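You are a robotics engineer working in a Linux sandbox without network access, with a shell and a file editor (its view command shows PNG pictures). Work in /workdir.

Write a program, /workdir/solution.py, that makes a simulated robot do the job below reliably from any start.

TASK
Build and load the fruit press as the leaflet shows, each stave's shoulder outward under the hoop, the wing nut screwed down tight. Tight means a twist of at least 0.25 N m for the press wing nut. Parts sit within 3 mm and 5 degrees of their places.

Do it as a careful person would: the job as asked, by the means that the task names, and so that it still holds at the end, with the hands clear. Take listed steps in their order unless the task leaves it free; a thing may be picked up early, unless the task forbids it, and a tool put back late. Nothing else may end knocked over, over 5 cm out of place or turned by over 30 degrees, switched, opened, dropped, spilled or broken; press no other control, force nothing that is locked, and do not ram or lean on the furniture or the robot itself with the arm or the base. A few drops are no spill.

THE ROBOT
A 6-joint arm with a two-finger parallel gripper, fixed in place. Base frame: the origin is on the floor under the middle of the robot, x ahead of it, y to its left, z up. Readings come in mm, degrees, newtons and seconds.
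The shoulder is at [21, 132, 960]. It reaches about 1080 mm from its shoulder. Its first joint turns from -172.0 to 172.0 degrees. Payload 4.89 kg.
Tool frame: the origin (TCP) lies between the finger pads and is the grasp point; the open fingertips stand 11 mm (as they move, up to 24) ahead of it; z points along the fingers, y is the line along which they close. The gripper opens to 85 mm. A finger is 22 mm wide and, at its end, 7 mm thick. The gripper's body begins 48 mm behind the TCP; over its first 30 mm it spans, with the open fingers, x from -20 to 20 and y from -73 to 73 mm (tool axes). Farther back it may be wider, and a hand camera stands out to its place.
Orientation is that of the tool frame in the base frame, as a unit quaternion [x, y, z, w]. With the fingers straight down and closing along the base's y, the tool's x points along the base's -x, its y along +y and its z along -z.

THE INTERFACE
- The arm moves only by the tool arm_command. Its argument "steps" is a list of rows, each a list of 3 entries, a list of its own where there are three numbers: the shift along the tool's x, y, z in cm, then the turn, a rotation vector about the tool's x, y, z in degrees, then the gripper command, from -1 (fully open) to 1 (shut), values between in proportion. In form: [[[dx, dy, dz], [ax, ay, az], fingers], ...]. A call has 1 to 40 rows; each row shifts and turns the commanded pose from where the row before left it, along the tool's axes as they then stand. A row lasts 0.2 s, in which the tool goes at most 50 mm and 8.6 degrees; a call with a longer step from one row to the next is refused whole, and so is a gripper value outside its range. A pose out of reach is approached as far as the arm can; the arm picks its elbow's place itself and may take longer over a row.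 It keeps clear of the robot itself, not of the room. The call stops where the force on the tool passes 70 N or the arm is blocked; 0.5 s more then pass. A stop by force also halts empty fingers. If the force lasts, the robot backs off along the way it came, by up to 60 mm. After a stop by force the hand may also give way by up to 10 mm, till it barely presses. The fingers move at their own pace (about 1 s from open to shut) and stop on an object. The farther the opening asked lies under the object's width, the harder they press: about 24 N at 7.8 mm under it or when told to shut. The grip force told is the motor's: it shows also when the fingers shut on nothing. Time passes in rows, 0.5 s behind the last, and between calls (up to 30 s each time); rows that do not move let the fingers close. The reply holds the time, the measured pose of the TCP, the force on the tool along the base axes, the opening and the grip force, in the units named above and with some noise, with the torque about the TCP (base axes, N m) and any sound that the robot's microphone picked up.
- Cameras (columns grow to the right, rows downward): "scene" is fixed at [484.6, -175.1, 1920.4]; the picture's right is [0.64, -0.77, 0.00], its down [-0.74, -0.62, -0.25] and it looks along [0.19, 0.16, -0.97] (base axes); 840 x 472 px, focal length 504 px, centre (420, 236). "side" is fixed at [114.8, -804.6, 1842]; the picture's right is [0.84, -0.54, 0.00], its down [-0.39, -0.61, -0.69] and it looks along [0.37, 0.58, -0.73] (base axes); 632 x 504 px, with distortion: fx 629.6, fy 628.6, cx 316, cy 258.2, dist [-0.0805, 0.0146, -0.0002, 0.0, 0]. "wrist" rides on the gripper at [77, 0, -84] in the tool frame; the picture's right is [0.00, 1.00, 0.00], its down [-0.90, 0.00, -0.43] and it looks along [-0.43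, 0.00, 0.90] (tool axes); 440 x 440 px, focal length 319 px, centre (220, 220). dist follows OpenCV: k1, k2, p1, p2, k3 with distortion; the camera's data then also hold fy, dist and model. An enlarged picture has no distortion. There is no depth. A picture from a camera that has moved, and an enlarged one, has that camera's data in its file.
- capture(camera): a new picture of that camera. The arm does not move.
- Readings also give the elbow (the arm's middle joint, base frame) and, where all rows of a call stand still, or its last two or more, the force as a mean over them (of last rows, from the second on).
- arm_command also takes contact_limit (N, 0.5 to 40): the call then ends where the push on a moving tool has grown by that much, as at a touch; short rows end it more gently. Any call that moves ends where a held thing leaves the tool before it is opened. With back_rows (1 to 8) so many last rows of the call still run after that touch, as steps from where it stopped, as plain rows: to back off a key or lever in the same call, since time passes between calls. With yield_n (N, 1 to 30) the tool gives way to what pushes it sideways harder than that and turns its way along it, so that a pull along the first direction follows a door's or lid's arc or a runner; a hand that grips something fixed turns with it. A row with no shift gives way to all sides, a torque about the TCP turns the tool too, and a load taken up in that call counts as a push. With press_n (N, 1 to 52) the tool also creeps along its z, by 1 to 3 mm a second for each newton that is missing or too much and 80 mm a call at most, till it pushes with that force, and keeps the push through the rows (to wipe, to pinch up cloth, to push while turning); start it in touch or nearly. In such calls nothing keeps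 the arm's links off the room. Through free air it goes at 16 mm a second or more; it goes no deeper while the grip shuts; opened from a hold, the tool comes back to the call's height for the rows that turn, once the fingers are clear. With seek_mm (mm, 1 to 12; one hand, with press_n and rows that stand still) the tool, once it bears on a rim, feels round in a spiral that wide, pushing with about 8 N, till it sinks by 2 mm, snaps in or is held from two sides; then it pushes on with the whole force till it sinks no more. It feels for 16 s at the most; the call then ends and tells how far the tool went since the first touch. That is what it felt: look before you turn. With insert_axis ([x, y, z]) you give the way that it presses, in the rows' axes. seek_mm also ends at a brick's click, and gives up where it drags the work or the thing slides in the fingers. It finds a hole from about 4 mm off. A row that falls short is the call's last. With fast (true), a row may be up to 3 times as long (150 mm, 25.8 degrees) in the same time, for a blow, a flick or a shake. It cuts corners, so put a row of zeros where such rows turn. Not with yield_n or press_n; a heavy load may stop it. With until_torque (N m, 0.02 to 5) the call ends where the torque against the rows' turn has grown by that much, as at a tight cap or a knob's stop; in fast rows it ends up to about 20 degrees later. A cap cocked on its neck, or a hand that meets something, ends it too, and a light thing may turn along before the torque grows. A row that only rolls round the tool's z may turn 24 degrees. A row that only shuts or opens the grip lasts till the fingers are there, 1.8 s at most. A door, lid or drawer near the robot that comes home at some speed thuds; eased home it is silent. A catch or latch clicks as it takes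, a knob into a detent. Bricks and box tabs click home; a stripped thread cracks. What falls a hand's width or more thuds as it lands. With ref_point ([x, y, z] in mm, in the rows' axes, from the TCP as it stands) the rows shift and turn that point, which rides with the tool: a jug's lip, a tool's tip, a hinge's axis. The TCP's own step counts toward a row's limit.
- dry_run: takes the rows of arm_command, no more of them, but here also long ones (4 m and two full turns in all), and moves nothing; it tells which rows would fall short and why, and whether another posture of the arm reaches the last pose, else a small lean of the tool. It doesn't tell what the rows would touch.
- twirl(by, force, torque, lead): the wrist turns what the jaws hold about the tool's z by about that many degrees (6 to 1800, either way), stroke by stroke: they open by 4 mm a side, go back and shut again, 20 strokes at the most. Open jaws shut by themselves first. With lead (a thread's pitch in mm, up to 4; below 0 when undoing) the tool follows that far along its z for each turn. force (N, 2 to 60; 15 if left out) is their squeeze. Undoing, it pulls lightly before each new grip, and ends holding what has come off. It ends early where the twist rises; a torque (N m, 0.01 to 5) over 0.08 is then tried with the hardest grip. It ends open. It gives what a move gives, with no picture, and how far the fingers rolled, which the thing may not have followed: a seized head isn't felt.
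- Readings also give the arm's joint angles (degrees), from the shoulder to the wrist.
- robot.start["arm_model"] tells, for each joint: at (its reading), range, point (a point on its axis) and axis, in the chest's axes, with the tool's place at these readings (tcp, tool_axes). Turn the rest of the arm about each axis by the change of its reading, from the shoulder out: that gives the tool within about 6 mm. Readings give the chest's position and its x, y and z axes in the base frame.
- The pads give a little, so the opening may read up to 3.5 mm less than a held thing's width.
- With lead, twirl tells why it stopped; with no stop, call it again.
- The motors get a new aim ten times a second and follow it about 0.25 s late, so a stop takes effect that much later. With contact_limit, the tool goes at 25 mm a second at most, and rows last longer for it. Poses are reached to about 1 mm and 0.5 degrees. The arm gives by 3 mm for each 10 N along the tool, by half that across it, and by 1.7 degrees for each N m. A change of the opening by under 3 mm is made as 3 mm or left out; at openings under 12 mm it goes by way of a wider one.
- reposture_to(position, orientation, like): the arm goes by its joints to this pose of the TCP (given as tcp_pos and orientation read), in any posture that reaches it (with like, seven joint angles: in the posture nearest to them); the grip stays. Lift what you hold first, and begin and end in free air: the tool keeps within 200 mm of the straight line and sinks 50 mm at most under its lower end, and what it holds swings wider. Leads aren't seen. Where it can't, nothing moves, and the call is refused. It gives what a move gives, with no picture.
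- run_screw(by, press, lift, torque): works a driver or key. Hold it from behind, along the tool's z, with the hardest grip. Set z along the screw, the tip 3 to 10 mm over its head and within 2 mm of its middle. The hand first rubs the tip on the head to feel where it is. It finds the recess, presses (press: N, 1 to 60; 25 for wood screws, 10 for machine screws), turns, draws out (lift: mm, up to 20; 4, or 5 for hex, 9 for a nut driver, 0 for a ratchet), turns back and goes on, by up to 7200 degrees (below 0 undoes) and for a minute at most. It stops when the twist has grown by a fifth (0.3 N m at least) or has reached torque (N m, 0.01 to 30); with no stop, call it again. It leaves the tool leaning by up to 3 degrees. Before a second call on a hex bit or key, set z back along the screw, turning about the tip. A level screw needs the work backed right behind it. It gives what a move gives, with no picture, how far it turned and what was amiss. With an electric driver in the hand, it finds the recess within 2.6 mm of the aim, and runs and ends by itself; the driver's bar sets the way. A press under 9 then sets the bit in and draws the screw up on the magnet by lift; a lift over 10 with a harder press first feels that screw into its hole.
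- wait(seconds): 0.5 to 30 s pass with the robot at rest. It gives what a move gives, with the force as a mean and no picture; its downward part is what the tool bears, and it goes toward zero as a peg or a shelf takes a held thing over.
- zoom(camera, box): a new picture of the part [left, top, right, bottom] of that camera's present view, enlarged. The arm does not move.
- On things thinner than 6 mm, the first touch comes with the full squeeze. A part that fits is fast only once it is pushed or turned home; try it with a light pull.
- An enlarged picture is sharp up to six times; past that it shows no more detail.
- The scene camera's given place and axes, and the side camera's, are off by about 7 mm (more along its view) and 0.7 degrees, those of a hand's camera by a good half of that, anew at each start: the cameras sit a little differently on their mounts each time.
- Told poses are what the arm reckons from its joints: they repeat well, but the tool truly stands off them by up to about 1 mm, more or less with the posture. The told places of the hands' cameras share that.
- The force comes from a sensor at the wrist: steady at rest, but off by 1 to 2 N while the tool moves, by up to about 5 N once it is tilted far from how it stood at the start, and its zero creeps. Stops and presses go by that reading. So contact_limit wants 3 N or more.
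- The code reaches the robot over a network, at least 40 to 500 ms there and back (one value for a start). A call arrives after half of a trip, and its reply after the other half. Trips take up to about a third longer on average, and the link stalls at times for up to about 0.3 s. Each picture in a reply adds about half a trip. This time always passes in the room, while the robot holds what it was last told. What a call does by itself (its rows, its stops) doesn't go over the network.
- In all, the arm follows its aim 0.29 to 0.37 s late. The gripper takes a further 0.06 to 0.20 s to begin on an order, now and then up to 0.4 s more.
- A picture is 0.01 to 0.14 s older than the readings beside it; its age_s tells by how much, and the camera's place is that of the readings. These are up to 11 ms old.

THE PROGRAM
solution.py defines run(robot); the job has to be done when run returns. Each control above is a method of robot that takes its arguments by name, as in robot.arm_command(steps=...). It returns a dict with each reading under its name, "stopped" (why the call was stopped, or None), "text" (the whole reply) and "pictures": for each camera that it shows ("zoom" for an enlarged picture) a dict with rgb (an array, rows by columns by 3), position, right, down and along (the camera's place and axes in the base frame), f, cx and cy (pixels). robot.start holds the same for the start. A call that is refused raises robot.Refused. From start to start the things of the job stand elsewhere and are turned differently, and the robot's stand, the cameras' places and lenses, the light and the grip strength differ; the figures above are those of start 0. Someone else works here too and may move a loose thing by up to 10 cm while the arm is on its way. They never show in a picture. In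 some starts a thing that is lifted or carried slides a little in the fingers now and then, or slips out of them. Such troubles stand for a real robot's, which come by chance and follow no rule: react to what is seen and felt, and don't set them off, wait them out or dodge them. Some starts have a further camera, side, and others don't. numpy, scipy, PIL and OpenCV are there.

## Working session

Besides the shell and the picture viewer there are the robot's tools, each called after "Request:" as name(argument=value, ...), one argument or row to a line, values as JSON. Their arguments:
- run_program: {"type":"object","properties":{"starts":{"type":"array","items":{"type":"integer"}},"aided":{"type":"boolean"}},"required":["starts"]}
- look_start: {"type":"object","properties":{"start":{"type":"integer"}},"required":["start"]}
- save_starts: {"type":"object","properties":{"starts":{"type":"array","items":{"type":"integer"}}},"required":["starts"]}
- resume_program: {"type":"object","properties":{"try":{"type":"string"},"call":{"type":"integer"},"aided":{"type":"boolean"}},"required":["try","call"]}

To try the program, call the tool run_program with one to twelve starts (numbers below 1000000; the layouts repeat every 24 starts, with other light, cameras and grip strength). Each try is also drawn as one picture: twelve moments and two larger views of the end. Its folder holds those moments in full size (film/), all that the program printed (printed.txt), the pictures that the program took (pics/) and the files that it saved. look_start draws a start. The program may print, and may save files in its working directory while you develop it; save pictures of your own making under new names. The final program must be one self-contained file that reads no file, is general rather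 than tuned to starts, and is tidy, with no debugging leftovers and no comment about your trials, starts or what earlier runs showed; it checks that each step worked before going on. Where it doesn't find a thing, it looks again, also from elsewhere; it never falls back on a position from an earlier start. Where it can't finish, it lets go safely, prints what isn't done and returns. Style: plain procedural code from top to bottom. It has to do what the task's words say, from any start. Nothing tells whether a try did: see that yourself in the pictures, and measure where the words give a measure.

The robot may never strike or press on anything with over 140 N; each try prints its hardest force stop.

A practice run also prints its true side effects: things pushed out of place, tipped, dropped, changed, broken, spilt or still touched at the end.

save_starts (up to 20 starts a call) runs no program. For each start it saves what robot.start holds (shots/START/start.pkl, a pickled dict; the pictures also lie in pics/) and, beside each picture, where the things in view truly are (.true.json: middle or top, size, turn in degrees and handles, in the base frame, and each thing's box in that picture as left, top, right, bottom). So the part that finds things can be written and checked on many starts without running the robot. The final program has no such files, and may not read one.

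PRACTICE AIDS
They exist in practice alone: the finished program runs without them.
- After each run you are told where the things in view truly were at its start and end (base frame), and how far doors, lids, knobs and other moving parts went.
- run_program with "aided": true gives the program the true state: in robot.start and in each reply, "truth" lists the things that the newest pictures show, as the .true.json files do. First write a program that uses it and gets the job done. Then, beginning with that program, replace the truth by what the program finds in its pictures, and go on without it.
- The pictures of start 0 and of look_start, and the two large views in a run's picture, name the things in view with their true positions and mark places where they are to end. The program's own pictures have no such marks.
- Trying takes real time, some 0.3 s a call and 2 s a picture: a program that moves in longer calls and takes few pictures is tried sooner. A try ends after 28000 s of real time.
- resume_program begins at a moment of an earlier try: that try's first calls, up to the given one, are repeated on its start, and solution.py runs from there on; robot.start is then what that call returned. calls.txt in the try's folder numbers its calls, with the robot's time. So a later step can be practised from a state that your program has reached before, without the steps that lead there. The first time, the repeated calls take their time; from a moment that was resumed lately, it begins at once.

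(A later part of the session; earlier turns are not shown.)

```bash
cd /workdir; cat src/g_plan.py
```

```text
# ---------------------------------------------------------------- planning grips

def grip_at(point, width, yaw=90, cost=0.0, lean=135, twist=0, roll=0):
    """A family of grips: the point between the pads, the width there and how far the hand may lean.

    yaw and roll set the line that the fingers close along; by twist the thing is left to turn into line.
    """
    return {"point": point, "width": width, "yaw": yaw, "cost": cost, "lean": lean, "twist": twist, "roll": roll}


GRIPS = {
    "pulp bundle": [grip_at((-0.3, side * 22, 56), 39.7, lean=30) for side in (-1, 1)]
    + [grip_at((-2.2, side * 30, 56), 37.2, cost=4, lean=15) for side in (-1, 1)]
    + [grip_at((0, 0, 48), 41)]
    + [grip_at((x, 0, 30), 61, 0, cost=9, lean=180, roll=90) for x in (-16, 0, 16)],
    "board": [grip_at((-0.7, side * 22, 12), 43.2, lean=30) for side in (-1, 1)]
    + [grip_at((-2.1, side * 31, 12), 40.4, cost=4, lean=15) for side in (-1, 1)]
    + [grip_at((0, 0, 12), 44.4)]
    + [grip_at((x, y, 7), 14, 0, cost=9, lean=180, roll=90) for x, y in ((17, 0), (-17, 0), (-10, 25), (-10, -25))],
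    "stave": [grip_at((-1.8, 0, 92), 10, lean=15), grip_at((-1.8, 0, 94.5), 10, cost=0.5)]
    + [grip_at((-1.8, 0, 94.5), 10, cost=4 + abs(twist) / 6, lean=60, twist=twist)
       for twist in (-45, -30, -15, 15, 30, 45)]
    + [grip_at((-2, 0, 90), 29.6, 0, cost=3)]
    + [grip_at((0, 0, height), width, yaw, cost=4 + abs(height - 58) / 14)
       for yaw, width in ((90, 13.4), (0, 29.6)) for height in (8, 24, 40, 58, 72)],
    "hoop": [grip_at((side * 85, 0, 12), 16, 0, lean=45) for side in (-1, 1)]
    + [grip_at(70.4 * direction(yaw) + 17 * UP, 4.6, yaw + 90, cost=7, lean=45)
       for yaw in range(0, 360, 15) if yaw % 180],
    "block": [grip_at((offset, 0, 22), 22, 0, cost=abs(offset) / 15) for offset in (-28, -22, 0, 22, 28)]
    + [grip_at((0, 0, 22), 78, cost=6, lean=60)],
    "wing nut": [grip_at((0, 0, 22), 36, 0, lean=180)]
    + [grip_at((0, 0, 22), 36, yaw, cost=2, lean=30) for yaw in (-30, 30)]
    + [grip_at((0, y, 18), 36, 0, cost=9, lean=180, roll=90) for y in (-15, 15)]
    + [grip_at((0, 0, 3), 60, cost=10, lean=180)]
    + [grip_at((side * 54, 0, 27), 18, yaw, cost=12, lean=60) for side in (-1, 1) for yaw in (-30, 0, 30)],
}


def obstacles(job, *ignored):
    return np.vstack([points_of(thing) for thing in job["things"] if not any(thing is other for other in ignored)])


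def around(points, place, radius):
    return points[norm(points[:, :2] - place[:2]) < radius]


def clearance(job, tool, width, points, held=None):
    """The least gap, up to 25 mm, that the hand, the wrist and a held thing leave to the points and the table."""
    boxes = hand_boxes(width)
    slack = np.repeat([0.0, 4.0], [8, len(boxes) - 8])
    lowest = tool[2, 3] + np.minimum(boxes[:, 0] * tool[2, :3], boxes[:, 1] * tool[2, :3]).sum(1)
    gaps = [25.0, (lowest[8:] - job["table"]).min() - 8]
    local = apply(inverse(tool), points)
    near = local[np.all((local > boxes[:, 0].min(0) - 25) & (local < boxes[:, 1].max(0) + 25), axis=1)]
    if len(near):
        gaps.append((norm(np.maximum(np.maximum(boxes[:, :1] - near, near - boxes[:, 1:]), 0)).min(1) - slack).min())
    joints = np.vstack([posture(job["arm"], tool)["joints"], apply(tool, (0, 0, -170))])
    high = points[points[:, 2] > joints[:, 2].min() - 95][::2]
    gaps.append(joints[:, 2].min() - job["table"] - 80)
    for a, b in zip(joints, joints[1:]) if len(high) else ():
        share = np.clip((high - a) @ (b - a) / norm(b - a) ** 2, 0, 1)
        gaps.append(norm(high - a - np.outer(share, b - a)).min() - 70)
    if held:
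        kind = SHAPES[held["kind"]]
        near = apply(held["grip"], local)
        near = near[np.all(abs(near - kind["middle"]) < np.ptp(kind["corners"], axis=0) / 2 + 25, axis=1)]
        if len(near):
            gaps.append(outside(kind["planes"], near).min())
    return min(gaps)


def lowest_finger(tool, width):
    return min(apply(tool, box_corners(box))[:, 2].min() for box in hand_boxes(width)[:8])


def way_out(tool):
    """The steepest way up that leads along the pads."""
    way = UP - tool[:3, 1] * tool[2, 1]
    return way / norm(way)


def way_back(tool):
    """The level shift that draws leaning fingers out from under a thing."""
    return -55 * direction(heading(tool[:3, 2]))


def column(job, tool, heights):
    return [drawn_in(job["arm"], shifted(tool, height * way_out(tool))) for height in heights]


def fits_hand(thing, tool, span):
    """Whether a thing keeps off the palm, and is no wider than a span between the pads."""
    aside, across, ahead = apply(inverse(tool), points_of(thing)).T
    too_wide = (abs(aside) < 9) & (ahead < fingertip(span) - 2) & (abs(abs(across) - span / 2 - 14) < 10)
    return not np.any(too_wide | (abs(aside) < 22) & (ahead < -28))


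def grips_for(job, thing):
    """The ways to take a thing as it lies, cheapest first; "grip" is the tool's pose in the thing's frame."""
    grips, frame = [], thing["pose"]
    for family, side in itertools.product(GRIPS[thing["kind"]], (0, 180)):
        width, twist, pads = family["width"], family["twist"], pose(family["point"], roll=family["roll"])
        span = width + 26 * abs(direction(twist)[1])
        for lean in range(-family["lean"], family["lean"] + 1, 15) if frame[2, 2] > 0.99 or not twist else ():
            tool = frame @ pads @ tool_pose(ORIGIN, family["yaw"] + side + twist, lean)
            tool = tool @ pose((11 - fingertip(width)) * UP)
            if lean_of(tool) > MOST_LEAN or abs(tool[2, 1]) > 0.6:
                continue
            lift = max(0.0, job["table"] + 1.5 - lowest_finger(tool, width))
            tool = shifted(tool, lift * way_out(tool))
            if lift < 13 and fits_hand(thing, tool, span):
                grips.append({"kind": thing["kind"], "tool": tool, "cost": family["cost"] + lean_cost(tool),
                              "grip": inverse(frame @ pads @ pose(yaw=twist) @ inverse(pads)) @ tool,
                              "width": width, "span": span, "rough": family["cost"] > 6})
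    return sorted(grips, key=lambda grip: grip["cost"])


def lean_of(tool):
    return np.degrees(np.arccos(np.clip(-tool[2, 2], -1, 1)))


def lean_cost(tool):
    return (lean_of(tool) / 15) ** 1.5 / 2


def room_to_take(job, grip, points):
    """The gap that the hand has in coming down for a grip, and the best opening for that."""
    tool = grip["tool"]
    if not reachable(job["arm"], shifted(tool, 30 * UP)):
        return 0.0, 0.0
    room, opening = max((min(clearance(job, tool, opening, points), (opening - grip["span"]) / 2), opening)
                        for opening in np.minimum(grip["span"] + np.array([22, 14, 9, 6]), FULLY_OPEN))
    for frame in column(job, tool, (20, 45, 80)):
        if room > 0:
            room = min(room, clearance(job, frame, opening, points))
    return room, opening


def room_to_set(job, goal, grip, points):
    """The gap that the hand has when it lets a thing go at a goal, and leaves."""
    tool = goal["pose"] @ grip["grip"]
    if lean_of(tool) > (2.5 if goal["threaded"] else MOST_LEAN) or grip["rough"] and "place" in goal:
        return 0.0
    shifts = [ORIGIN, 20 * UP, 50 * UP] + [way_back(tool)] * goal["tilted"]
    if lowest_finger(tool, grip["width"]) < job["table"] + 1:
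        return 0.0
    if not all(reachable(job["arm"], shifted(tool, shift)) for shift in (ORIGIN, shifts[-1], 110 * UP)):
        return 0.0
    return min(clearance(job, shifted(tool, shift), grip["width"] + RELEASE, points) for shift in shifts)


def make_goal(frame, cost, **more):
    """A pose to set a thing in. It sinks in there by entry, and waits for that at door's way from it.

    facing is a further cost, by the way that the hand's camera faces.
    """
    return {"pose": frame, "cost": cost, "entry": 0.0, "door": ORIGIN, "facing": ORIGIN,
            "threaded": False, "tilted": False, **more}


def plan_move(job, thing, goals, *ignored, grips=None):
    """The cheapest grip that takes a thing and sets it at one of the goals, or None."""
    points, best = obstacles(job, thing, *ignored), None
    nearby = around(points, middle_of(thing), 400)
    scenes = [around(points, goal["pose"][:3, 3], 400) for goal in goals]
    least = min((goal["cost"] - norm(goal["facing"]) for goal in goals), default=0)
    for grip in (grips or grips_for(job, thing)) if goals else ():
        if best and grip["cost"] + least + 1.5 >= best["total"]:
            break
        room, opening = room_to_take(job, grip, nearby)
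        for goal, scene in zip(goals, scenes) if room > (LEAST_GAP if in_press(job, thing) else ROOM_TO_TAKE) else ():
            tool = goal["pose"] @ grip["grip"]
            turn = abs(posture(job["arm"], tool)["roll"] - posture(job["arm"], grip["tool"])["roll"])
            total = grip["cost"] + 12 / room + turn / 300
            total += goal["cost"] + lean_cost(tool) + tool[:3, 0] @ goal["facing"]
            if not best or total + 0.4 < best["total"]:
                gap = room_to_set(job, goal, grip, scene)
                if gap > LEAST_GAP and (not best or total + 4 / gap < best["total"]):
                    best = dict(grip, opening=opening, goal=goal, total=total + 4 / gap)
    return best


def free_spots(job, thing, attitude):
    """Goals on the bare table where a thing would rest in an attitude, clear of all else and within easy reach."""
    kind, spots = SHAPES[thing["kind"]], job["bare"][::7]
    reach = norm(spots - job["arm"]["axis"][:2])
    spots = spots[on_table(job, spots, 70) & (reach > 480) & (reach < 820)]
    resting = let_down(job, thing["kind"], shifted(attitude, -attitude[:3, 3]))
    resting[:2, 3] -= apply(resting, kind["middle"])[:2]
    others = obstacles(job, thing)[::9, :2]
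    room = np.array([norm(others - spot).min() for spot in spots]) - norm(apply(resting, kind["corners"])[:, :2]).max()
    away = norm(spots - middle_of(thing)[:2])
    costs = away / 150 + 200 / np.clip(room, 1, 80) + 2 * ~on_table(job, spots, 130)
    costs += 9 * (away < 90) * (stands(thing) == stands({"pose": resting}))
    goals = []
    while len(goals) < 32 and costs.min() < 20:
        spot, cost = spots[costs.argmin()], costs.min()
        goals += [make_goal(pose((*spot, 0), yaw) @ resting, cost) for yaw in range(0, 360, 45)]
        costs[norm(spots - spot) < 60] = 99
    return goals


def room_to_drag(job, tool, shift, points):
    frames = column(job, tool, (60, 30)) + [shifted(tool, share * shift) for share in (0, 0.3, 0.6, 1, 1.25)]
    return all(reachable(job["arm"], frame) and clearance(job, frame, 0, points) > 3 for frame in frames)


def plan_drag(job, thing):
    """Where to press the shut fingers on a fallen thing, and the shift that draws it into the open; or None."""
    points, own = around(obstacles(job, thing), middle_of(thing), 400), points_of(thing)
    if own[:, 2].min() > job["table"] + 10 or stands(thing) and np.ptp(own[:, 2]) > 50:
        return None
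    solid, outlines, best, most = KDTree(points), KDTree(points[:, :2]), None, -np.inf
    least = min(3.0, solid.query(own)[0].min()) - 0.5
    shifts = [length * direction(angle) for length in (50, 90) for angle in range(0, 360, 10)]
    shifts = [shift for shift in shifts if on_table(job, middle_of(thing) + shift, 60)
              and all(solid.query(own[::3] + share * shift)[0].min() > least for share in (0.1, 0.25, 0.5, 0.75, 1))]
    rooms = [np.mean(np.minimum(outlines.query((own[::9] + shift)[:, :2])[0], 80)) for shift in shifts]
    axis = thing["pose"][:3, np.ptp(SHAPES[thing["kind"]]["corners"], axis=0).argmax()]
    for offset, yaw, lean in itertools.product((0, -14, 14, -28, 28), range(0, 360, 30), (0, 20)):
        place = middle_of(thing) + offset * axis
        place[2] = around(own, place, 10)[:, 2].max(initial=job["table"])
        tool = tool_pose(place, yaw, lean) @ pose(-fingertip(0) * UP)
        for index in np.argsort(rooms)[::-1][:8]:
            merit = rooms[index] - abs(offset) / 2 - lean / 4
            if merit > most and room_to_drag(job, tool, shifts[index], points):
                best, most = (tool, shifts[index]), merit
    return best


def tipping_attitude(grip, lean):
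    """How a hand with a lean holds a thing nearest to upright; None where it would fall back from there."""
    kind, way = SHAPES[grip["kind"]], direction(heading(grip["grip"][:3, 2]))
    attitude = pose_from(Rotation.from_rotvec(max(0, lean_of(grip["grip"]) - lean) * np.cross(UP, way), degrees=True))
    corners = apply(attitude, kind["corners"])
    overhang = (apply(attitude, kind["surface"].mean(0)) - corners[corners[:, 2].argmin()]) @ way
    return attitude if overhang < 3 and attitude[2, 2] > 0.25 else None


def plan_righting(job, thing, *ignored):
    """A plan that turns a fallen thing squarely over an edge, so far that it tips upright when let go; or None."""
    points = around(obstacles(job, thing, *ignored), middle_of(thing), 400)
    grips = [grip for grip in grips_for(job, thing) if abs(grip["grip"][1, 2]) < 0.1 or grip["kind"] == "wing nut"]
    for lean, grip in itertools.product((59, 48, 37), grips):
        attitude = tipping_attitude(grip, lean)
        if attitude is not None and room_to_take(job, grip, points)[0] > LEAST_GAP:
            goals = [dict(goal, tilted=True) for goal in free_spots(job, thing, attitude)]
            if plan := plan_move(job, thing, goals, *ignored, grips=[grip]):
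                return plan
    return None


# ---------------------------------------------------------------- planning paths

def travel(job, goal):
    """Moves the hand to a pose in free air, over all that stands between."""
    points, held = obstacles(job), job["held"]
    width = job["width"] if held else max(job["width"], job["opening"])
    lowest = max(job["aim"][2, 3], goal[2, 3])
    if norm(goal[:2, 3] - job["aim"][:2, 3]) > 60:
        lowest = max(lowest, job["table"] + 145)
    for height in lowest + np.arange(0, 300, 20):
        out, back = ([drawn_in(job["arm"], shifted(end, lift * UP)) for lift in np.linspace(0, height - end[2, 3], 4)]
                     for end in (job["aim"], goal))
        across = swing_path(job["arm"], out[-1], back[-1])
        if all(clearance(job, frame, width, points, held) > 16 for frame in across[:-1]):
            break
    out, back = (way[1:] + way[-1:] if way[-1][2, 3] - way[0][2, 3] > 3 else [] for way in (out, back))
    return move(job, out + across + back[::-1] + [goal])


def look_from(job, target, side, distance, slant=CAMERA_TILT):
    """Takes the camera to where it sees a target from that side of the line from the robot."""
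    radial = heading(target - job["arm"]["axis"])
    eye = target + distance * (np.cos(np.radians(slant)) * UP - np.sin(np.radians(slant)) * direction(radial + side))
    while True:
        sight = target - eye
        tool = tool_pose(ORIGIN, heading(sight), np.degrees(np.arctan2(norm(sight[:2]), -sight[2])) - CAMERA_TILT)
        tool[:3, 3] = eye - apply(tool, CAMERA_PLACE)
        pull = drawn_in(job["arm"], tool, 8)[:3, 3] - tool[:3, 3]
        if norm(pull):
            eye = eye + 10 * pull / norm(pull)
        elif job["things"] and clearance(job, tool, FULLY_OPEN, obstacles(job)) < 20:
            eye = eye + 10 * UP
        else:
            break
    job["opening"] = job["opening"] if job["held"] else FULLY_OPEN
    return travel(job, tool)


def open_way(job, start, goal):
    """Points along a way for the held thing that keeps off other things and the table's edges."""
    cell, low, held = 10.0, job["bare"].min(0) - 60, job["held"]
    places = low + cell * np.stack(np.indices(((job["bare"].max(0) + 60 - low) // cell).astype(int)), axis=-1)
    heights, points = np.zeros(places.shape[:2]), obstacles(job)

    def index(place):
        return tuple(np.clip(np.round((place[..., :2] - low) / cell).astype(int), 0, np.array(heights.shape) - 1).T)

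    def widened(radius):
        span = np.arange(-(radius // cell), radius // cell + 1) * cell
        return ndimage.maximum_filter(heights, footprint=np.hypot(*np.meshgrid(span, span)) <= radius)

    np.maximum.at(heights, index(points), points[:, 2] - job["table"])
    half_size = norm(SHAPES[held["kind"]]["corners"][:, :2]).max()
    lift = np.maximum(widened(half_size + 22), widened(75) - held["grip"][2, 3] - 25)
    edge = (places @ job["edges"][:, :2].T + job["edges"][:, 2]).max(-1)
    costs = 1 + ndimage.gaussian_filter(lift, 1) / 20 + widened(70) / 150 + np.maximum(0, edge / 60 + 2) ** 2
    costs += np.maximum(0, abs(norm(places - job["arm"]["axis"][:2]) - 660) - 220) / 10
    steps = np.array([(i, j) for i in (-1, 0, 1) for j in (-1, 0, 1) if i or j])
    total = np.full(costs.shape, np.inf)
    for _ in range(sum(costs.shape)):
        total[index(goal)] = 0
        options = np.array([np.roll(total, -step, (0, 1)) + np.hypot(*step) * costs for step in steps])
        total = options.min(0)
    way = [index(start)]
    while way[-1] != index(goal):
        way.append(tuple((way[-1] + steps[options[:, *way[-1]].argmin()]) % costs.shape))
    way = ndimage.gaussian_filter1d(places[tuple(np.transpose(way))], 1.5, axis=0, mode="nearest")
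    return np.vstack([start[:2], way[2:-2], goal[:2]])


def poses_along(kind, way, start, goal, turn, delay):
    """A thing's poses along a way, at the height of the start; it turns by an angle on the middle stretch."""
    marks = np.r_[0, np.cumsum(norm(np.diff(way, axis=0)))]
    first, last = max(min(40, marks[-1] / 3), delay * marks[-1]), marks[-1] - min(45, marks[-1] / 3)
    unturned = pose(yaw=-turn) @ goal
    count = int(max((last - first) / 20, np.hypot(turn, norm(turn_between(start, unturned))) / 7)) + 2
    stations = np.r_[np.linspace(0, first, int(first / 15) + 2)[:-1], np.linspace(first, last, count),
                     np.linspace(last, marks[-1], 6)[1:]]
    frames = []
    for mark in stations:
        share = np.clip((mark - first) / max(last - first, 1e-6), 0, 1)
        frame = pose(yaw=share * turn) @ blend(start, unturned, share)
        middle = [np.interp(mark, marks, way[:, 0]), np.interp(mark, marks, way[:, 1]), apply(start, kind["middle"])[2]]
        frames.append(shifted(frame, middle - apply(frame, kind["middle"])))
    return frames, np.clip(np.minimum(stations, marks[-1] - stations) / 3, 2, 15)


def lowest_safe(job, tool, margin, points):
    """How high the tool has to be for the hand and the held thing to keep a margin from the points."""
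    held = job["held"]
    corners = apply(tool @ inverse(held["grip"]), SHAPES[held["kind"]]["corners"])
    hanging = tool[2, 3] - min(corners[:, 2].min(), lowest_finger(tool, job["width"]))
    points = around(points, tool[:3, 3], 330)
    height = around(points, tool[:3, 3], 200)[:, 2].max(initial=job["table"]) + hanging + 25
    while height > job["table"] + hanging:
        gap = clearance(job, shifted(tool, (height - tool[2, 3]) * UP), job["width"], points, held) - margin
        if gap < 0:
            return height + 3
        height -= max(3, gap)
    return job["table"] + hanging


def slide_out(job):
    """Slides the held thing out from under or beside whatever would catch it as it is lifted."""
    tool, points = job["aim"], around(obstacles(job), job["aim"][:3, 3], 300)

    def gap(shifts):
        return min(clearance(job, shifted(tool, shift), job["width"], points, job["held"]) for shift in shifts)

    def gap_above(shift):
        return gap(shift + height * UP for height in (6, 14, 24, 36))

    least = min(2.0, gap([ORIGIN]) - 0.5)
    for length in (12, 24, 40) if gap_above(ORIGIN) < 2 else ():
        shifts = [length * direction(angle) + UP for angle in range(0, 360, 20)]
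        shifts = [shift for shift in shifts if reachable(job["arm"], shifted(tool, shift))
                  and gap(share * shift for share in (0.25, 0.5, 0.75, 1)) > least]
        if shifts and gap_above(best := max(shifts, key=gap_above)) > 4:
            move(job, [shifted(tool, best)], step=4, contact_limit=TOUCH)
            break


def carry(job, goal):
    """Carries the held thing to a pose, low and round what stands about."""
    held, kind, points = job["held"], SHAPES[job["held"]["kind"]], obstacles(job)
    start, end = job["aim"] @ inverse(held["grip"]), apply(goal, kind["middle"])
    way = open_way(job, apply(start, kind["middle"]), end)
    change = Rotation.from_matrix(goal[:3, :3] @ start[:3, :3].T).as_quat()
    turn = wrapped(2 * heading(change[[3, 2]]))
    for angle, delay in itertools.product((turn, turn - np.copysign(360, turn)), (0, 0.3, 0.55)):
        frames, margins = poses_along(kind, way, start, goal, angle, delay)
        tools = [frame @ held["grip"] for frame in frames]
        if all(reachable(job["arm"], tool, 1) and tool[2, 2] < -0.4 for tool in tools):
            break
    else:
        return move(job, column(job, job["aim"], (5, 20, 50)), step=25) and travel(job, goal @ held["grip"])
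    heights = np.array([lowest_safe(job, tool, margin, points) for tool, margin in zip(tools, margins)]) + 7
    heights[:3] = np.maximum(heights[:3], job["aim"][2, 3] + 6)
    heights[-6:] = np.maximum(heights[-6:], (goal @ held["grip"])[2, 3])
    heights = ndimage.grey_closing(ndimage.maximum_filter1d(heights, 3), 5)
    path = [drawn_in(job["arm"], shifted(tool, (height - tool[2, 3]) * UP), 1) for tool, height in zip(tools, heights)]
    return (move(job, column(job, job["aim"], [4]) + path[:-4], step=21)
            and move(job, path[-4:] + [goal @ held["grip"]], step=10, contact_limit=TOUCH))
```

```bash
cd /workdir; cat src/b_shapes.py src/d_cam.py src/e_fit.py
```

```text
# ---------------------------------------------------------------- shapes

def prism(outline, *heights):
    return np.array([(x, y, z) for z in heights for x, y in outline], float)


def oblong(left, right, half):
    return [(x, y) for x in (left, right) for y in (-half, half)]


def arc(radius, first=0.0, last=360.0, count=25, middle=0.0):
    return [(middle + radius * direction(angle)[0], radius * direction(angle)[1])
            for angle in np.linspace(first, last, count)]


def half_moon(radius, gap, middle, *heights):
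    """A disc's part beyond a chord; the origin lies that middle's way from the disc's centre."""
    angle = np.degrees(np.arccos(gap / radius))
    return prism(arc(radius, -angle, angle, 13, -middle), *heights)


def ball(radius, middle):
    return np.vstack([prism(arc(radius * direction(angle)[0], count=13), radius * direction(angle)[1])
                      for angle in range(-75, 76, 30)]) + middle


def surface_points(pieces, spacing):
    points = []
    for piece in pieces:
        for a, b, c in piece[ConvexHull(piece).simplices]:
            count = int(np.ceil(max(norm([b - a, c - b, a - c])) / spacing))
            i, j = np.triu_indices(count + 1)
            points.append(a + np.outer(i, b - a) / count + np.outer(count - j, c - a) / count)
    points = np.vstack(pieces + points)
    return points[np.unique(np.round(points / (0.7 * spacing)), axis=0, return_index=True)[1]]


def outside(planes, points):
    """About how far points lie outside the convex pieces with these faces; below zero within them."""
    return np.min([(points @ plane[:, :3].T + plane[:, 3]).max(1) for plane in planes], axis=0)


def shape(colour, count, pieces, turns=(), spacing=4.0):
    """A kind of thing: convex pieces that stand on z = 0, and the turns that leave it looking the same."""
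    corners = np.vstack(pieces)
    middle = (corners.min(0) + corners.max(0)) / 2
    surface = surface_points(pieces, spacing)
    chance = np.random.default_rng(0)
    cloud = chance.uniform(corners.min(0) - 10, corners.max(0) + 10, (6000, 3))
    planes = [ConvexHull(piece).equations for piece in pieces]
    depth = outside(planes, cloud)
    return {"colour": colour, "count": count, "pieces": pieces, "corners": corners, "middle": middle,
            "radius": norm(corners - middle).max(), "surface": surface, "spacing": spacing, "planes": planes,
            "inner": cloud[depth < 0][:50], "shell": cloud[(depth > 4) & (depth < 10) & (cloud[:, 2] > 0)][:70],
            "twins": [pose(middle, *turn) @ pose(-middle) for turn in ((0, 0, 0), *turns)]}


FLIP = [(0, 0, 180)]
TONGUE = oblong(-6.7, 1.4, 14.8) + [(2.7, -7.5), (3.1, 0), (2.7, 7.5)]
SHAPES = {
    "base": shape("red", 1, [prism(arc(95, count=49), 28, 52), prism(arc(80.5, count=11), 52, 58),
                             prism(oblong(-122, -121, 8.5) + oblong(-91, -90, 16.5), 33, 42)]
                  + [apply(pose(yaw=angle), piece) for angle in (0, 120, 240)
                     for piece in (prism(oblong(70, 114, 12), 0, 7), prism(oblong(66, 86, 10), 7, 28))],
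                  spacing=5),
    "spindle": shape("steel", 1, [prism(arc(7, count=13), 0, SPINDLE_TOP)], spacing=3),
    "leaflet": shape("white", 1, [np.vstack([prism(oblong(0, 8, 210), 0), prism(oblong(160, 168, 210), 248)])],
                     spacing=8),
    "rack": shape("brown", 1, [prism(oblong(-53, 53, 116), 0, 24)], spacing=5),
    "pulp bundle": shape("pale", 2, [np.vstack([half_moon(47.3, 10.3, 29.5, 0, 60),
                                                half_moon(50, 9, 29.5, 8, 52)])], FLIP),
    "board": shape("pale", 2, [half_moon(53, 8.6, 31, 1, 13)], FLIP),
    "stave": shape("oak", 10, [
        np.vstack([prism(oblong(-5.3, 5.3, 13.4), 0), prism(oblong(-6.7, 6.7, 14.8), 1, SHOULDER)]),
        np.vstack([prism(TONGUE, SHOULDER, 95.6), prism(oblong(-6.7, -3, 14.8), 103.0)])]),
    "hoop": shape("dark", 1, [prism(arc(68.4, angle, angle + 15, 2) + arc(72.4, angle, angle + 15, 2), 0, 18)
                              for angle in range(0, 360, 15)]
                  + [prism(oblong(71 * side, 94 * side, 7), 0, 18) for side in (-1, 1)], FLIP),
    "block": shape("brown", 4, [prism(oblong(-38.6, 38.6, 10.7), 0.3, 21.7)], [(0, 0, 90), (0, 0, 180), (0, 0, 270)]),
    "wing nut": shape("red", 1, [prism(arc(30), 0, 7.5), prism(arc(18.1), 7.5, 36),
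                                 ball(9.3, (-54, 0, 27.5)), ball(9.3, (54, 0, 27.5))]
                      + [np.vstack([prism(arc(6, count=13, middle=22), 0),
                                    prism(arc(6, count=13, middle=27.5), end)])[:, ::-1] for end in (-54, 54)]),
}


def base_edges():
    """Points on the edges of the base's bright top faces, each with the way that leads off its face."""
    edges = [(89.5 * way + 52 * UP, -way) for way in map(direction, range(0, 360, 4))]
    for angle in range(18, 360, 36):
        out, along = direction(angle), direction(angle + 90)
        for apothem, side, spread in ((76.6, 1, 1.5), (71.3, -1, 1), (56.7, 1, 1), (52.4, -1, 1)):
            edges += [(apothem * out + spread * step * along + 58 * UP, side * out) for step in range(-12, 13, 4)]
        edges += [(step * out + 15.25 * side * along + 58 * UP, -side * along)
                  for step in range(60, 70, 3) for side in (-1, 1)]
    edges += [(np.array([step * end, 5.5 * side, 50]), np.array([0, side, 0]))
              for step in range(15, 46, 3) for end in (-1, 1) for side in (-1, 1)]
    edges += [(5 * way + (FLOOR_OVER_TABLE + SPINDLE_TOP) * UP, way) for way in map(direction, range(0, 360, 10))]
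    return np.array(edges).transpose(1, 0, 2)


BASE_EDGES = base_edges()


def hand_boxes(width):
    """The gripper and its camera at an opening, as the low and high corners of boxes in the tool frame."""
    tip, half = fingertip(width), width / 2
    finger = [((-11, half, tip - 38), (11, half + 7, tip)),
              ((-11, half + 7, tip - 38), (11, half + 14, tip - 12)),
              ((-14, half, -48), (14, min(half + 32, 74), tip - 35)),
              ((-19.5, half - 4, -48), (19.5, half + 16, tip - 39))]
    other = [((x, -far, z), (wide, -near, deep)) for (x, near, z), (wide, far, deep) in finger]
    body = [((-20, -62 - width / 7, -84), (20, 62 + width / 7, -48)), ((-39, -39, -200), (39, 39, -80)),
            ((-58, -18, -115), (-37, 18, -77)), ((37, -14, -115), (102, 14, -76))]
    return np.array(finger + other + body, float)


def box_corners(box):
    return np.array(list(itertools.product(*box.T)))


# ---------------------------------------------------------------- pictures

def take_view(job, target=None, radius=None):
    """A wrist picture; with a target, one that is enlarged to show that radius round it."""
    if target is None:
        picture = job["robot"].capture(camera="wrist")["pictures"]["wrist"]
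    else:
        seen = CAMERA_AXES @ (apply(inverse(job["tool"]), target) - CAMERA_PLACE)
        half = int(np.clip(radius * CAMERA_FOCAL / seen[2], 40, CAMERA_SIZE / 2 - 10))
        middle = np.clip(CAMERA_SIZE / 2 + CAMERA_FOCAL * seen[:2] / seen[2], half, CAMERA_SIZE - half)
        box = [int(value) + side * half for side in (-1, 1) for value in middle]
        picture = job["robot"].zoom(camera="wrist", box=box)["pictures"]["zoom"]
    axes = np.transpose([picture["right"], picture["down"], picture["along"]])
    view = {"told": job["frame"] @ pose_from(Rotation.from_matrix(axes), picture["position"]),
            "f": picture["f"], "centre": np.array([picture["cx"], picture["cy"]]) - 0.5,
            "rgb": picture["rgb"], "tool": job["tool"], "width": job["width"]}
    return prepare_view(job, view)


def log_colours(rgb):
    red, green, blue = np.log(cv2.GaussianBlur(rgb.astype(np.float32), (0, 0), 0.8) + 3).transpose(2, 0, 1)
    return np.dstack([red - green, blue - green, green])


def prepare_view(job, view):
    """Adds the true camera, the part of the picture that the hand leaves clear, and the colours."""
    view["camera"] = nudged(view["told"], job["mount"])
    boxes = [box_corners(box) for box in hand_boxes(view["width"])[:8]]
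    for box in boxes:
        box[:, 1] = np.copysign(np.maximum(abs(box[:, 1]), view["width"] / 2), box[:, 1].sum())
    boxes = [apply(view["tool"], box) for box in boxes]
    view["clear"] = 1 - cv2.dilate(hull_mask(view, boxes), np.ones((9, 9))).astype(np.float32)
    view["height"] = np.zeros_like(view["clear"])
    tints = log_colours(view["rgb"])
    view["brightness"] = tints[..., 2] + 0.6 * tints[..., 0]
    tints[..., :2] -= job["cast"]
    table = tints[..., 2][(norm(tints[..., :2]) < 0.03) & (view["clear"] > 0) & (tints[..., 2] > 4)]
    tints[..., 2] -= np.percentile(table, 55) if len(table) > 4000 else 5.0
    tints[..., :2] += np.maximum(tints[..., :1] - 0.6, 0) * np.float32([-1, 0.2])
    a, b, level = tints.transpose(2, 0, 1)
    costs = {}
    for name, samples in COLOURS.items():
        cost = np.min([(a - red) ** 2 + (b - blue) ** 2 + 0.16 * (level - level.clip(low, high)) ** 2
                       for red, blue, low, high in samples], axis=0)
        costs[name] = cv2.morphologyEx(cost, cv2.MORPH_CLOSE, np.ones((5, 5))) if name in ("pale", "brown") else cost
    least = np.min(list(costs.values()), axis=0)
    odds = {name: np.exp((least - cost) / 0.005) for name, cost in costs.items()}
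    view["colours"] = {name: value / sum(odds.values()) for name, value in odds.items()}
    view["tints"], view["likeness"] = tints * np.float32([1, 1, 0.25]), {}
    return view


def hull_mask(view, pieces):
    mask = np.zeros(view["rgb"].shape[:2], np.uint8)
    for piece in pieces:
        hull = cv2.convexHull(project(view, piece).clip(-9000, 9000).astype(np.float32))
        cv2.fillConvexPoly(mask, np.round(hull * 16).astype(np.int32), 1, shift=4)
    return mask


def project(view, points):
    seen = (points - view["camera"][:3, 3]) @ view["camera"][:3, :3]
    return view["centre"] + view["f"] * seen[..., :2] / np.maximum(seen[..., 2:], 1.0)


def in_sight(view, points):
    """Whether points lie in the picture, and neither behind the hand nor behind a known thing."""
    pixels = project(view, points)
    return (sample(view["clear"], pixels) > 0.9) & (sample(view["height"], pixels) < points[:, 2] + 8)


def sample(image, pixels):
    """The image's values at a list or a table of pixel places."""
    if not len(pixels):
        return np.zeros(pixels.shape[:-1] + image.shape[2:])
    values = cv2.remap(image, pixels.reshape(len(pixels), -1, 2).astype(np.float32), None, cv2.INTER_LINEAR)
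    return values.reshape(pixels.shape[:-1] + image.shape[2:])


# ---------------------------------------------------------------- fitting shapes to pictures

def middle_of(thing):
    return apply(thing["pose"], SHAPES[thing["kind"]]["middle"])


def points_of(thing):
    return apply(thing["pose"], SHAPES[thing["kind"]]["surface"])


def pieces_of(thing):
    return [apply(thing["pose"], piece) for piece in SHAPES[thing["kind"]]["pieces"]]


def stands(thing):
    return thing["pose"][2, 2] > 0.99


def score_of(thing):
    return thing["score"]


def scale_at(view, place):
    """Pixels for each mm at a place."""
    return view["f"] / max(30.0, (place - view["camera"][:3, 3]) @ view["camera"][:3, 2])


def outline(thing, view):
    """Points along a thing's silhouette, and the outward direction in the picture at each."""
    pieces, points, normals = pieces_of(thing), [], []
    for piece in pieces:
        pixels = project(view, piece)
        order = cv2.convexHull(pixels.astype(np.float32), returnPoints=False)[:, 0]
        onward = np.append(order[1:], order[0])
        sides = pixels[onward] - pixels[order]
        lengths = norm(sides)
        ends = np.cumsum(lengths)
        marks = np.arange(2.0, ends[-1], max(3.0, ends[-1] / 120))
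        index = np.searchsorted(ends, marks)
        share = ((ends[index] - marks) / lengths[index])[:, None]
        points.append(share * piece[order[index]] + (1 - share) * piece[onward[index]])
        normals.append(sides[index, ::-1] * (1, -1) / lengths[index, None])
    points, normals = np.vstack(points), np.vstack(normals)
    outer = sample(hull_mask(view, pieces), project(view, points) + 2.5 * normals) == 0
    return points[outer], normals[outer]


def kindred(colour, view):
    """How well each pixel suits a colour, or one that it may take on in strong light or in shade."""
    return sum(view["colours"][other] for other in (WOODS if colour in WOODS else [colour]))


def likeness(name, view):
    """An image of the tints, and of how well each pixel suits a kind of thing."""
    colour = SHAPES[name]["colour"]
    if colour not in view["likeness"]:
        suits = cv2.dilate(2 * kindred(colour, view) + view["colours"][colour], np.ones((3, 3)))
        view["likeness"][colour] = np.dstack([view["tints"], suits])
    return view["likeness"][colour]


def silhouette_edges(thing, view):
    return *outline(thing, view), likeness(thing["kind"], view)


def top_edges(thing, view):
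    """The base's top faces, which are told from what lies round them by their brightness."""
    points, ways = apply(thing["pose"], BASE_EDGES[0]), BASE_EDGES[1] @ thing["pose"][:3, :3].T
    pixels = project(view, points)
    normals = (project(view, points + np.cross(UP, ways)) - pixels)[:, ::-1] * (-1, 1)
    normals *= np.sign(np.sum((project(view, points + ways) - pixels) * normals, axis=1))[:, None]
    return points, normals / norm(normals)[:, None], view["brightness"]


def find_edges(view, points, normals, image, reach, step):
    """Where the image falls most along each normal, and by how much."""
    offsets = np.arange(-reach - step, reach + step + 0.1, 0.5)
    lines = project(view, points)[:, None] + normals[:, None] * offsets[:, None]
    profile = np.cumsum(sample(image, lines), axis=1)
    span = int(2 * step)
    inner = (profile[:, span:-span] - profile[:, :-2 * span]) / span
    outer = (profile[:, 2 * span:] - profile[:, span:-span]) / span
    falls = inner - outer if image.ndim == 2 else inner[..., 3] * norm((inner - outer)[..., :3])
    offsets = offsets[span:-span] + 0.25
    best = np.argmax(falls * (1 - 0.3 * (offsets / reach) ** 2), axis=1)
    found = project(view, points) + normals * offsets[best][:, None]
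    clear = np.minimum(*(sample(view["clear"], found + side * step * normals) for side in (-1, 1))) > 0.9
    return found, np.where(clear & (best > 0) & (best < len(offsets) - 1), falls[np.arange(len(best)), best], 0)


def fit(thing, views, spread, reaches, edges=silhouette_edges, mount=None, about=None):
    """Moves a thing's pose till its edges lie on those in the pictures.

    spread tells how far it may move along and round the axes of about; reaches, how far off edges are
    sought in each round. With mount, the camera's error is fitted too, and returned.
    """
    about = pose(middle_of(thing)) if about is None else about
    start = inverse(about) @ thing["pose"]
    spread = np.r_[spread, MOUNT_SPREAD if mount is not None else []]
    change = np.r_[np.zeros(6), mount if mount is not None else []]
    for reach in reaches:
        found = []
        for view in views:
            points, normals, image = edges(thing, view)
            scale = scale_at(view, middle_of(thing))
            pixels, falls = find_edges(view, points, normals, image, max(1.5, reach * scale), max(2.0, scale))
            keep = (falls > 0.15) & in_sight(view, points)
            found.append((view, points[keep], normals[keep] / scale, pixels[keep], np.minimum(falls[keep], 0.5)))
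        weight = np.concatenate([entry[-1] for entry in found])
        back = inverse(thing["pose"])

        def gaps(values):
            shift = nudged(about, values[:6]) @ start @ back
            for view in views if mount is not None else []:
                view["camera"] = nudged(view["told"], values[6:])
            return np.concatenate([np.sum((project(view, apply(shift, points)) - pixels) * normals, axis=1)
                                   for view, points, normals, pixels, _ in found])

        slopes = np.array([gaps(change + 0.01 * unit) for unit in np.eye(len(change))])
        now = gaps(change)
        slopes, step = (slopes - now) / 0.01, np.zeros(len(change))
        for _ in range(5):
            trust = weight / (1 + ((now + step @ slopes) / (0.25 * reach + 0.15)) ** 2) / (0.2 * reach) ** 2
            step = -np.linalg.solve((slopes * trust) @ slopes.T + np.diag(spread ** -2.0),
                                    (slopes * trust) @ now + change / spread ** 2)
        change += step
        gaps(change)
        thing["pose"] = nudged(about, change[:6]) @ start
    return change[6:]
```

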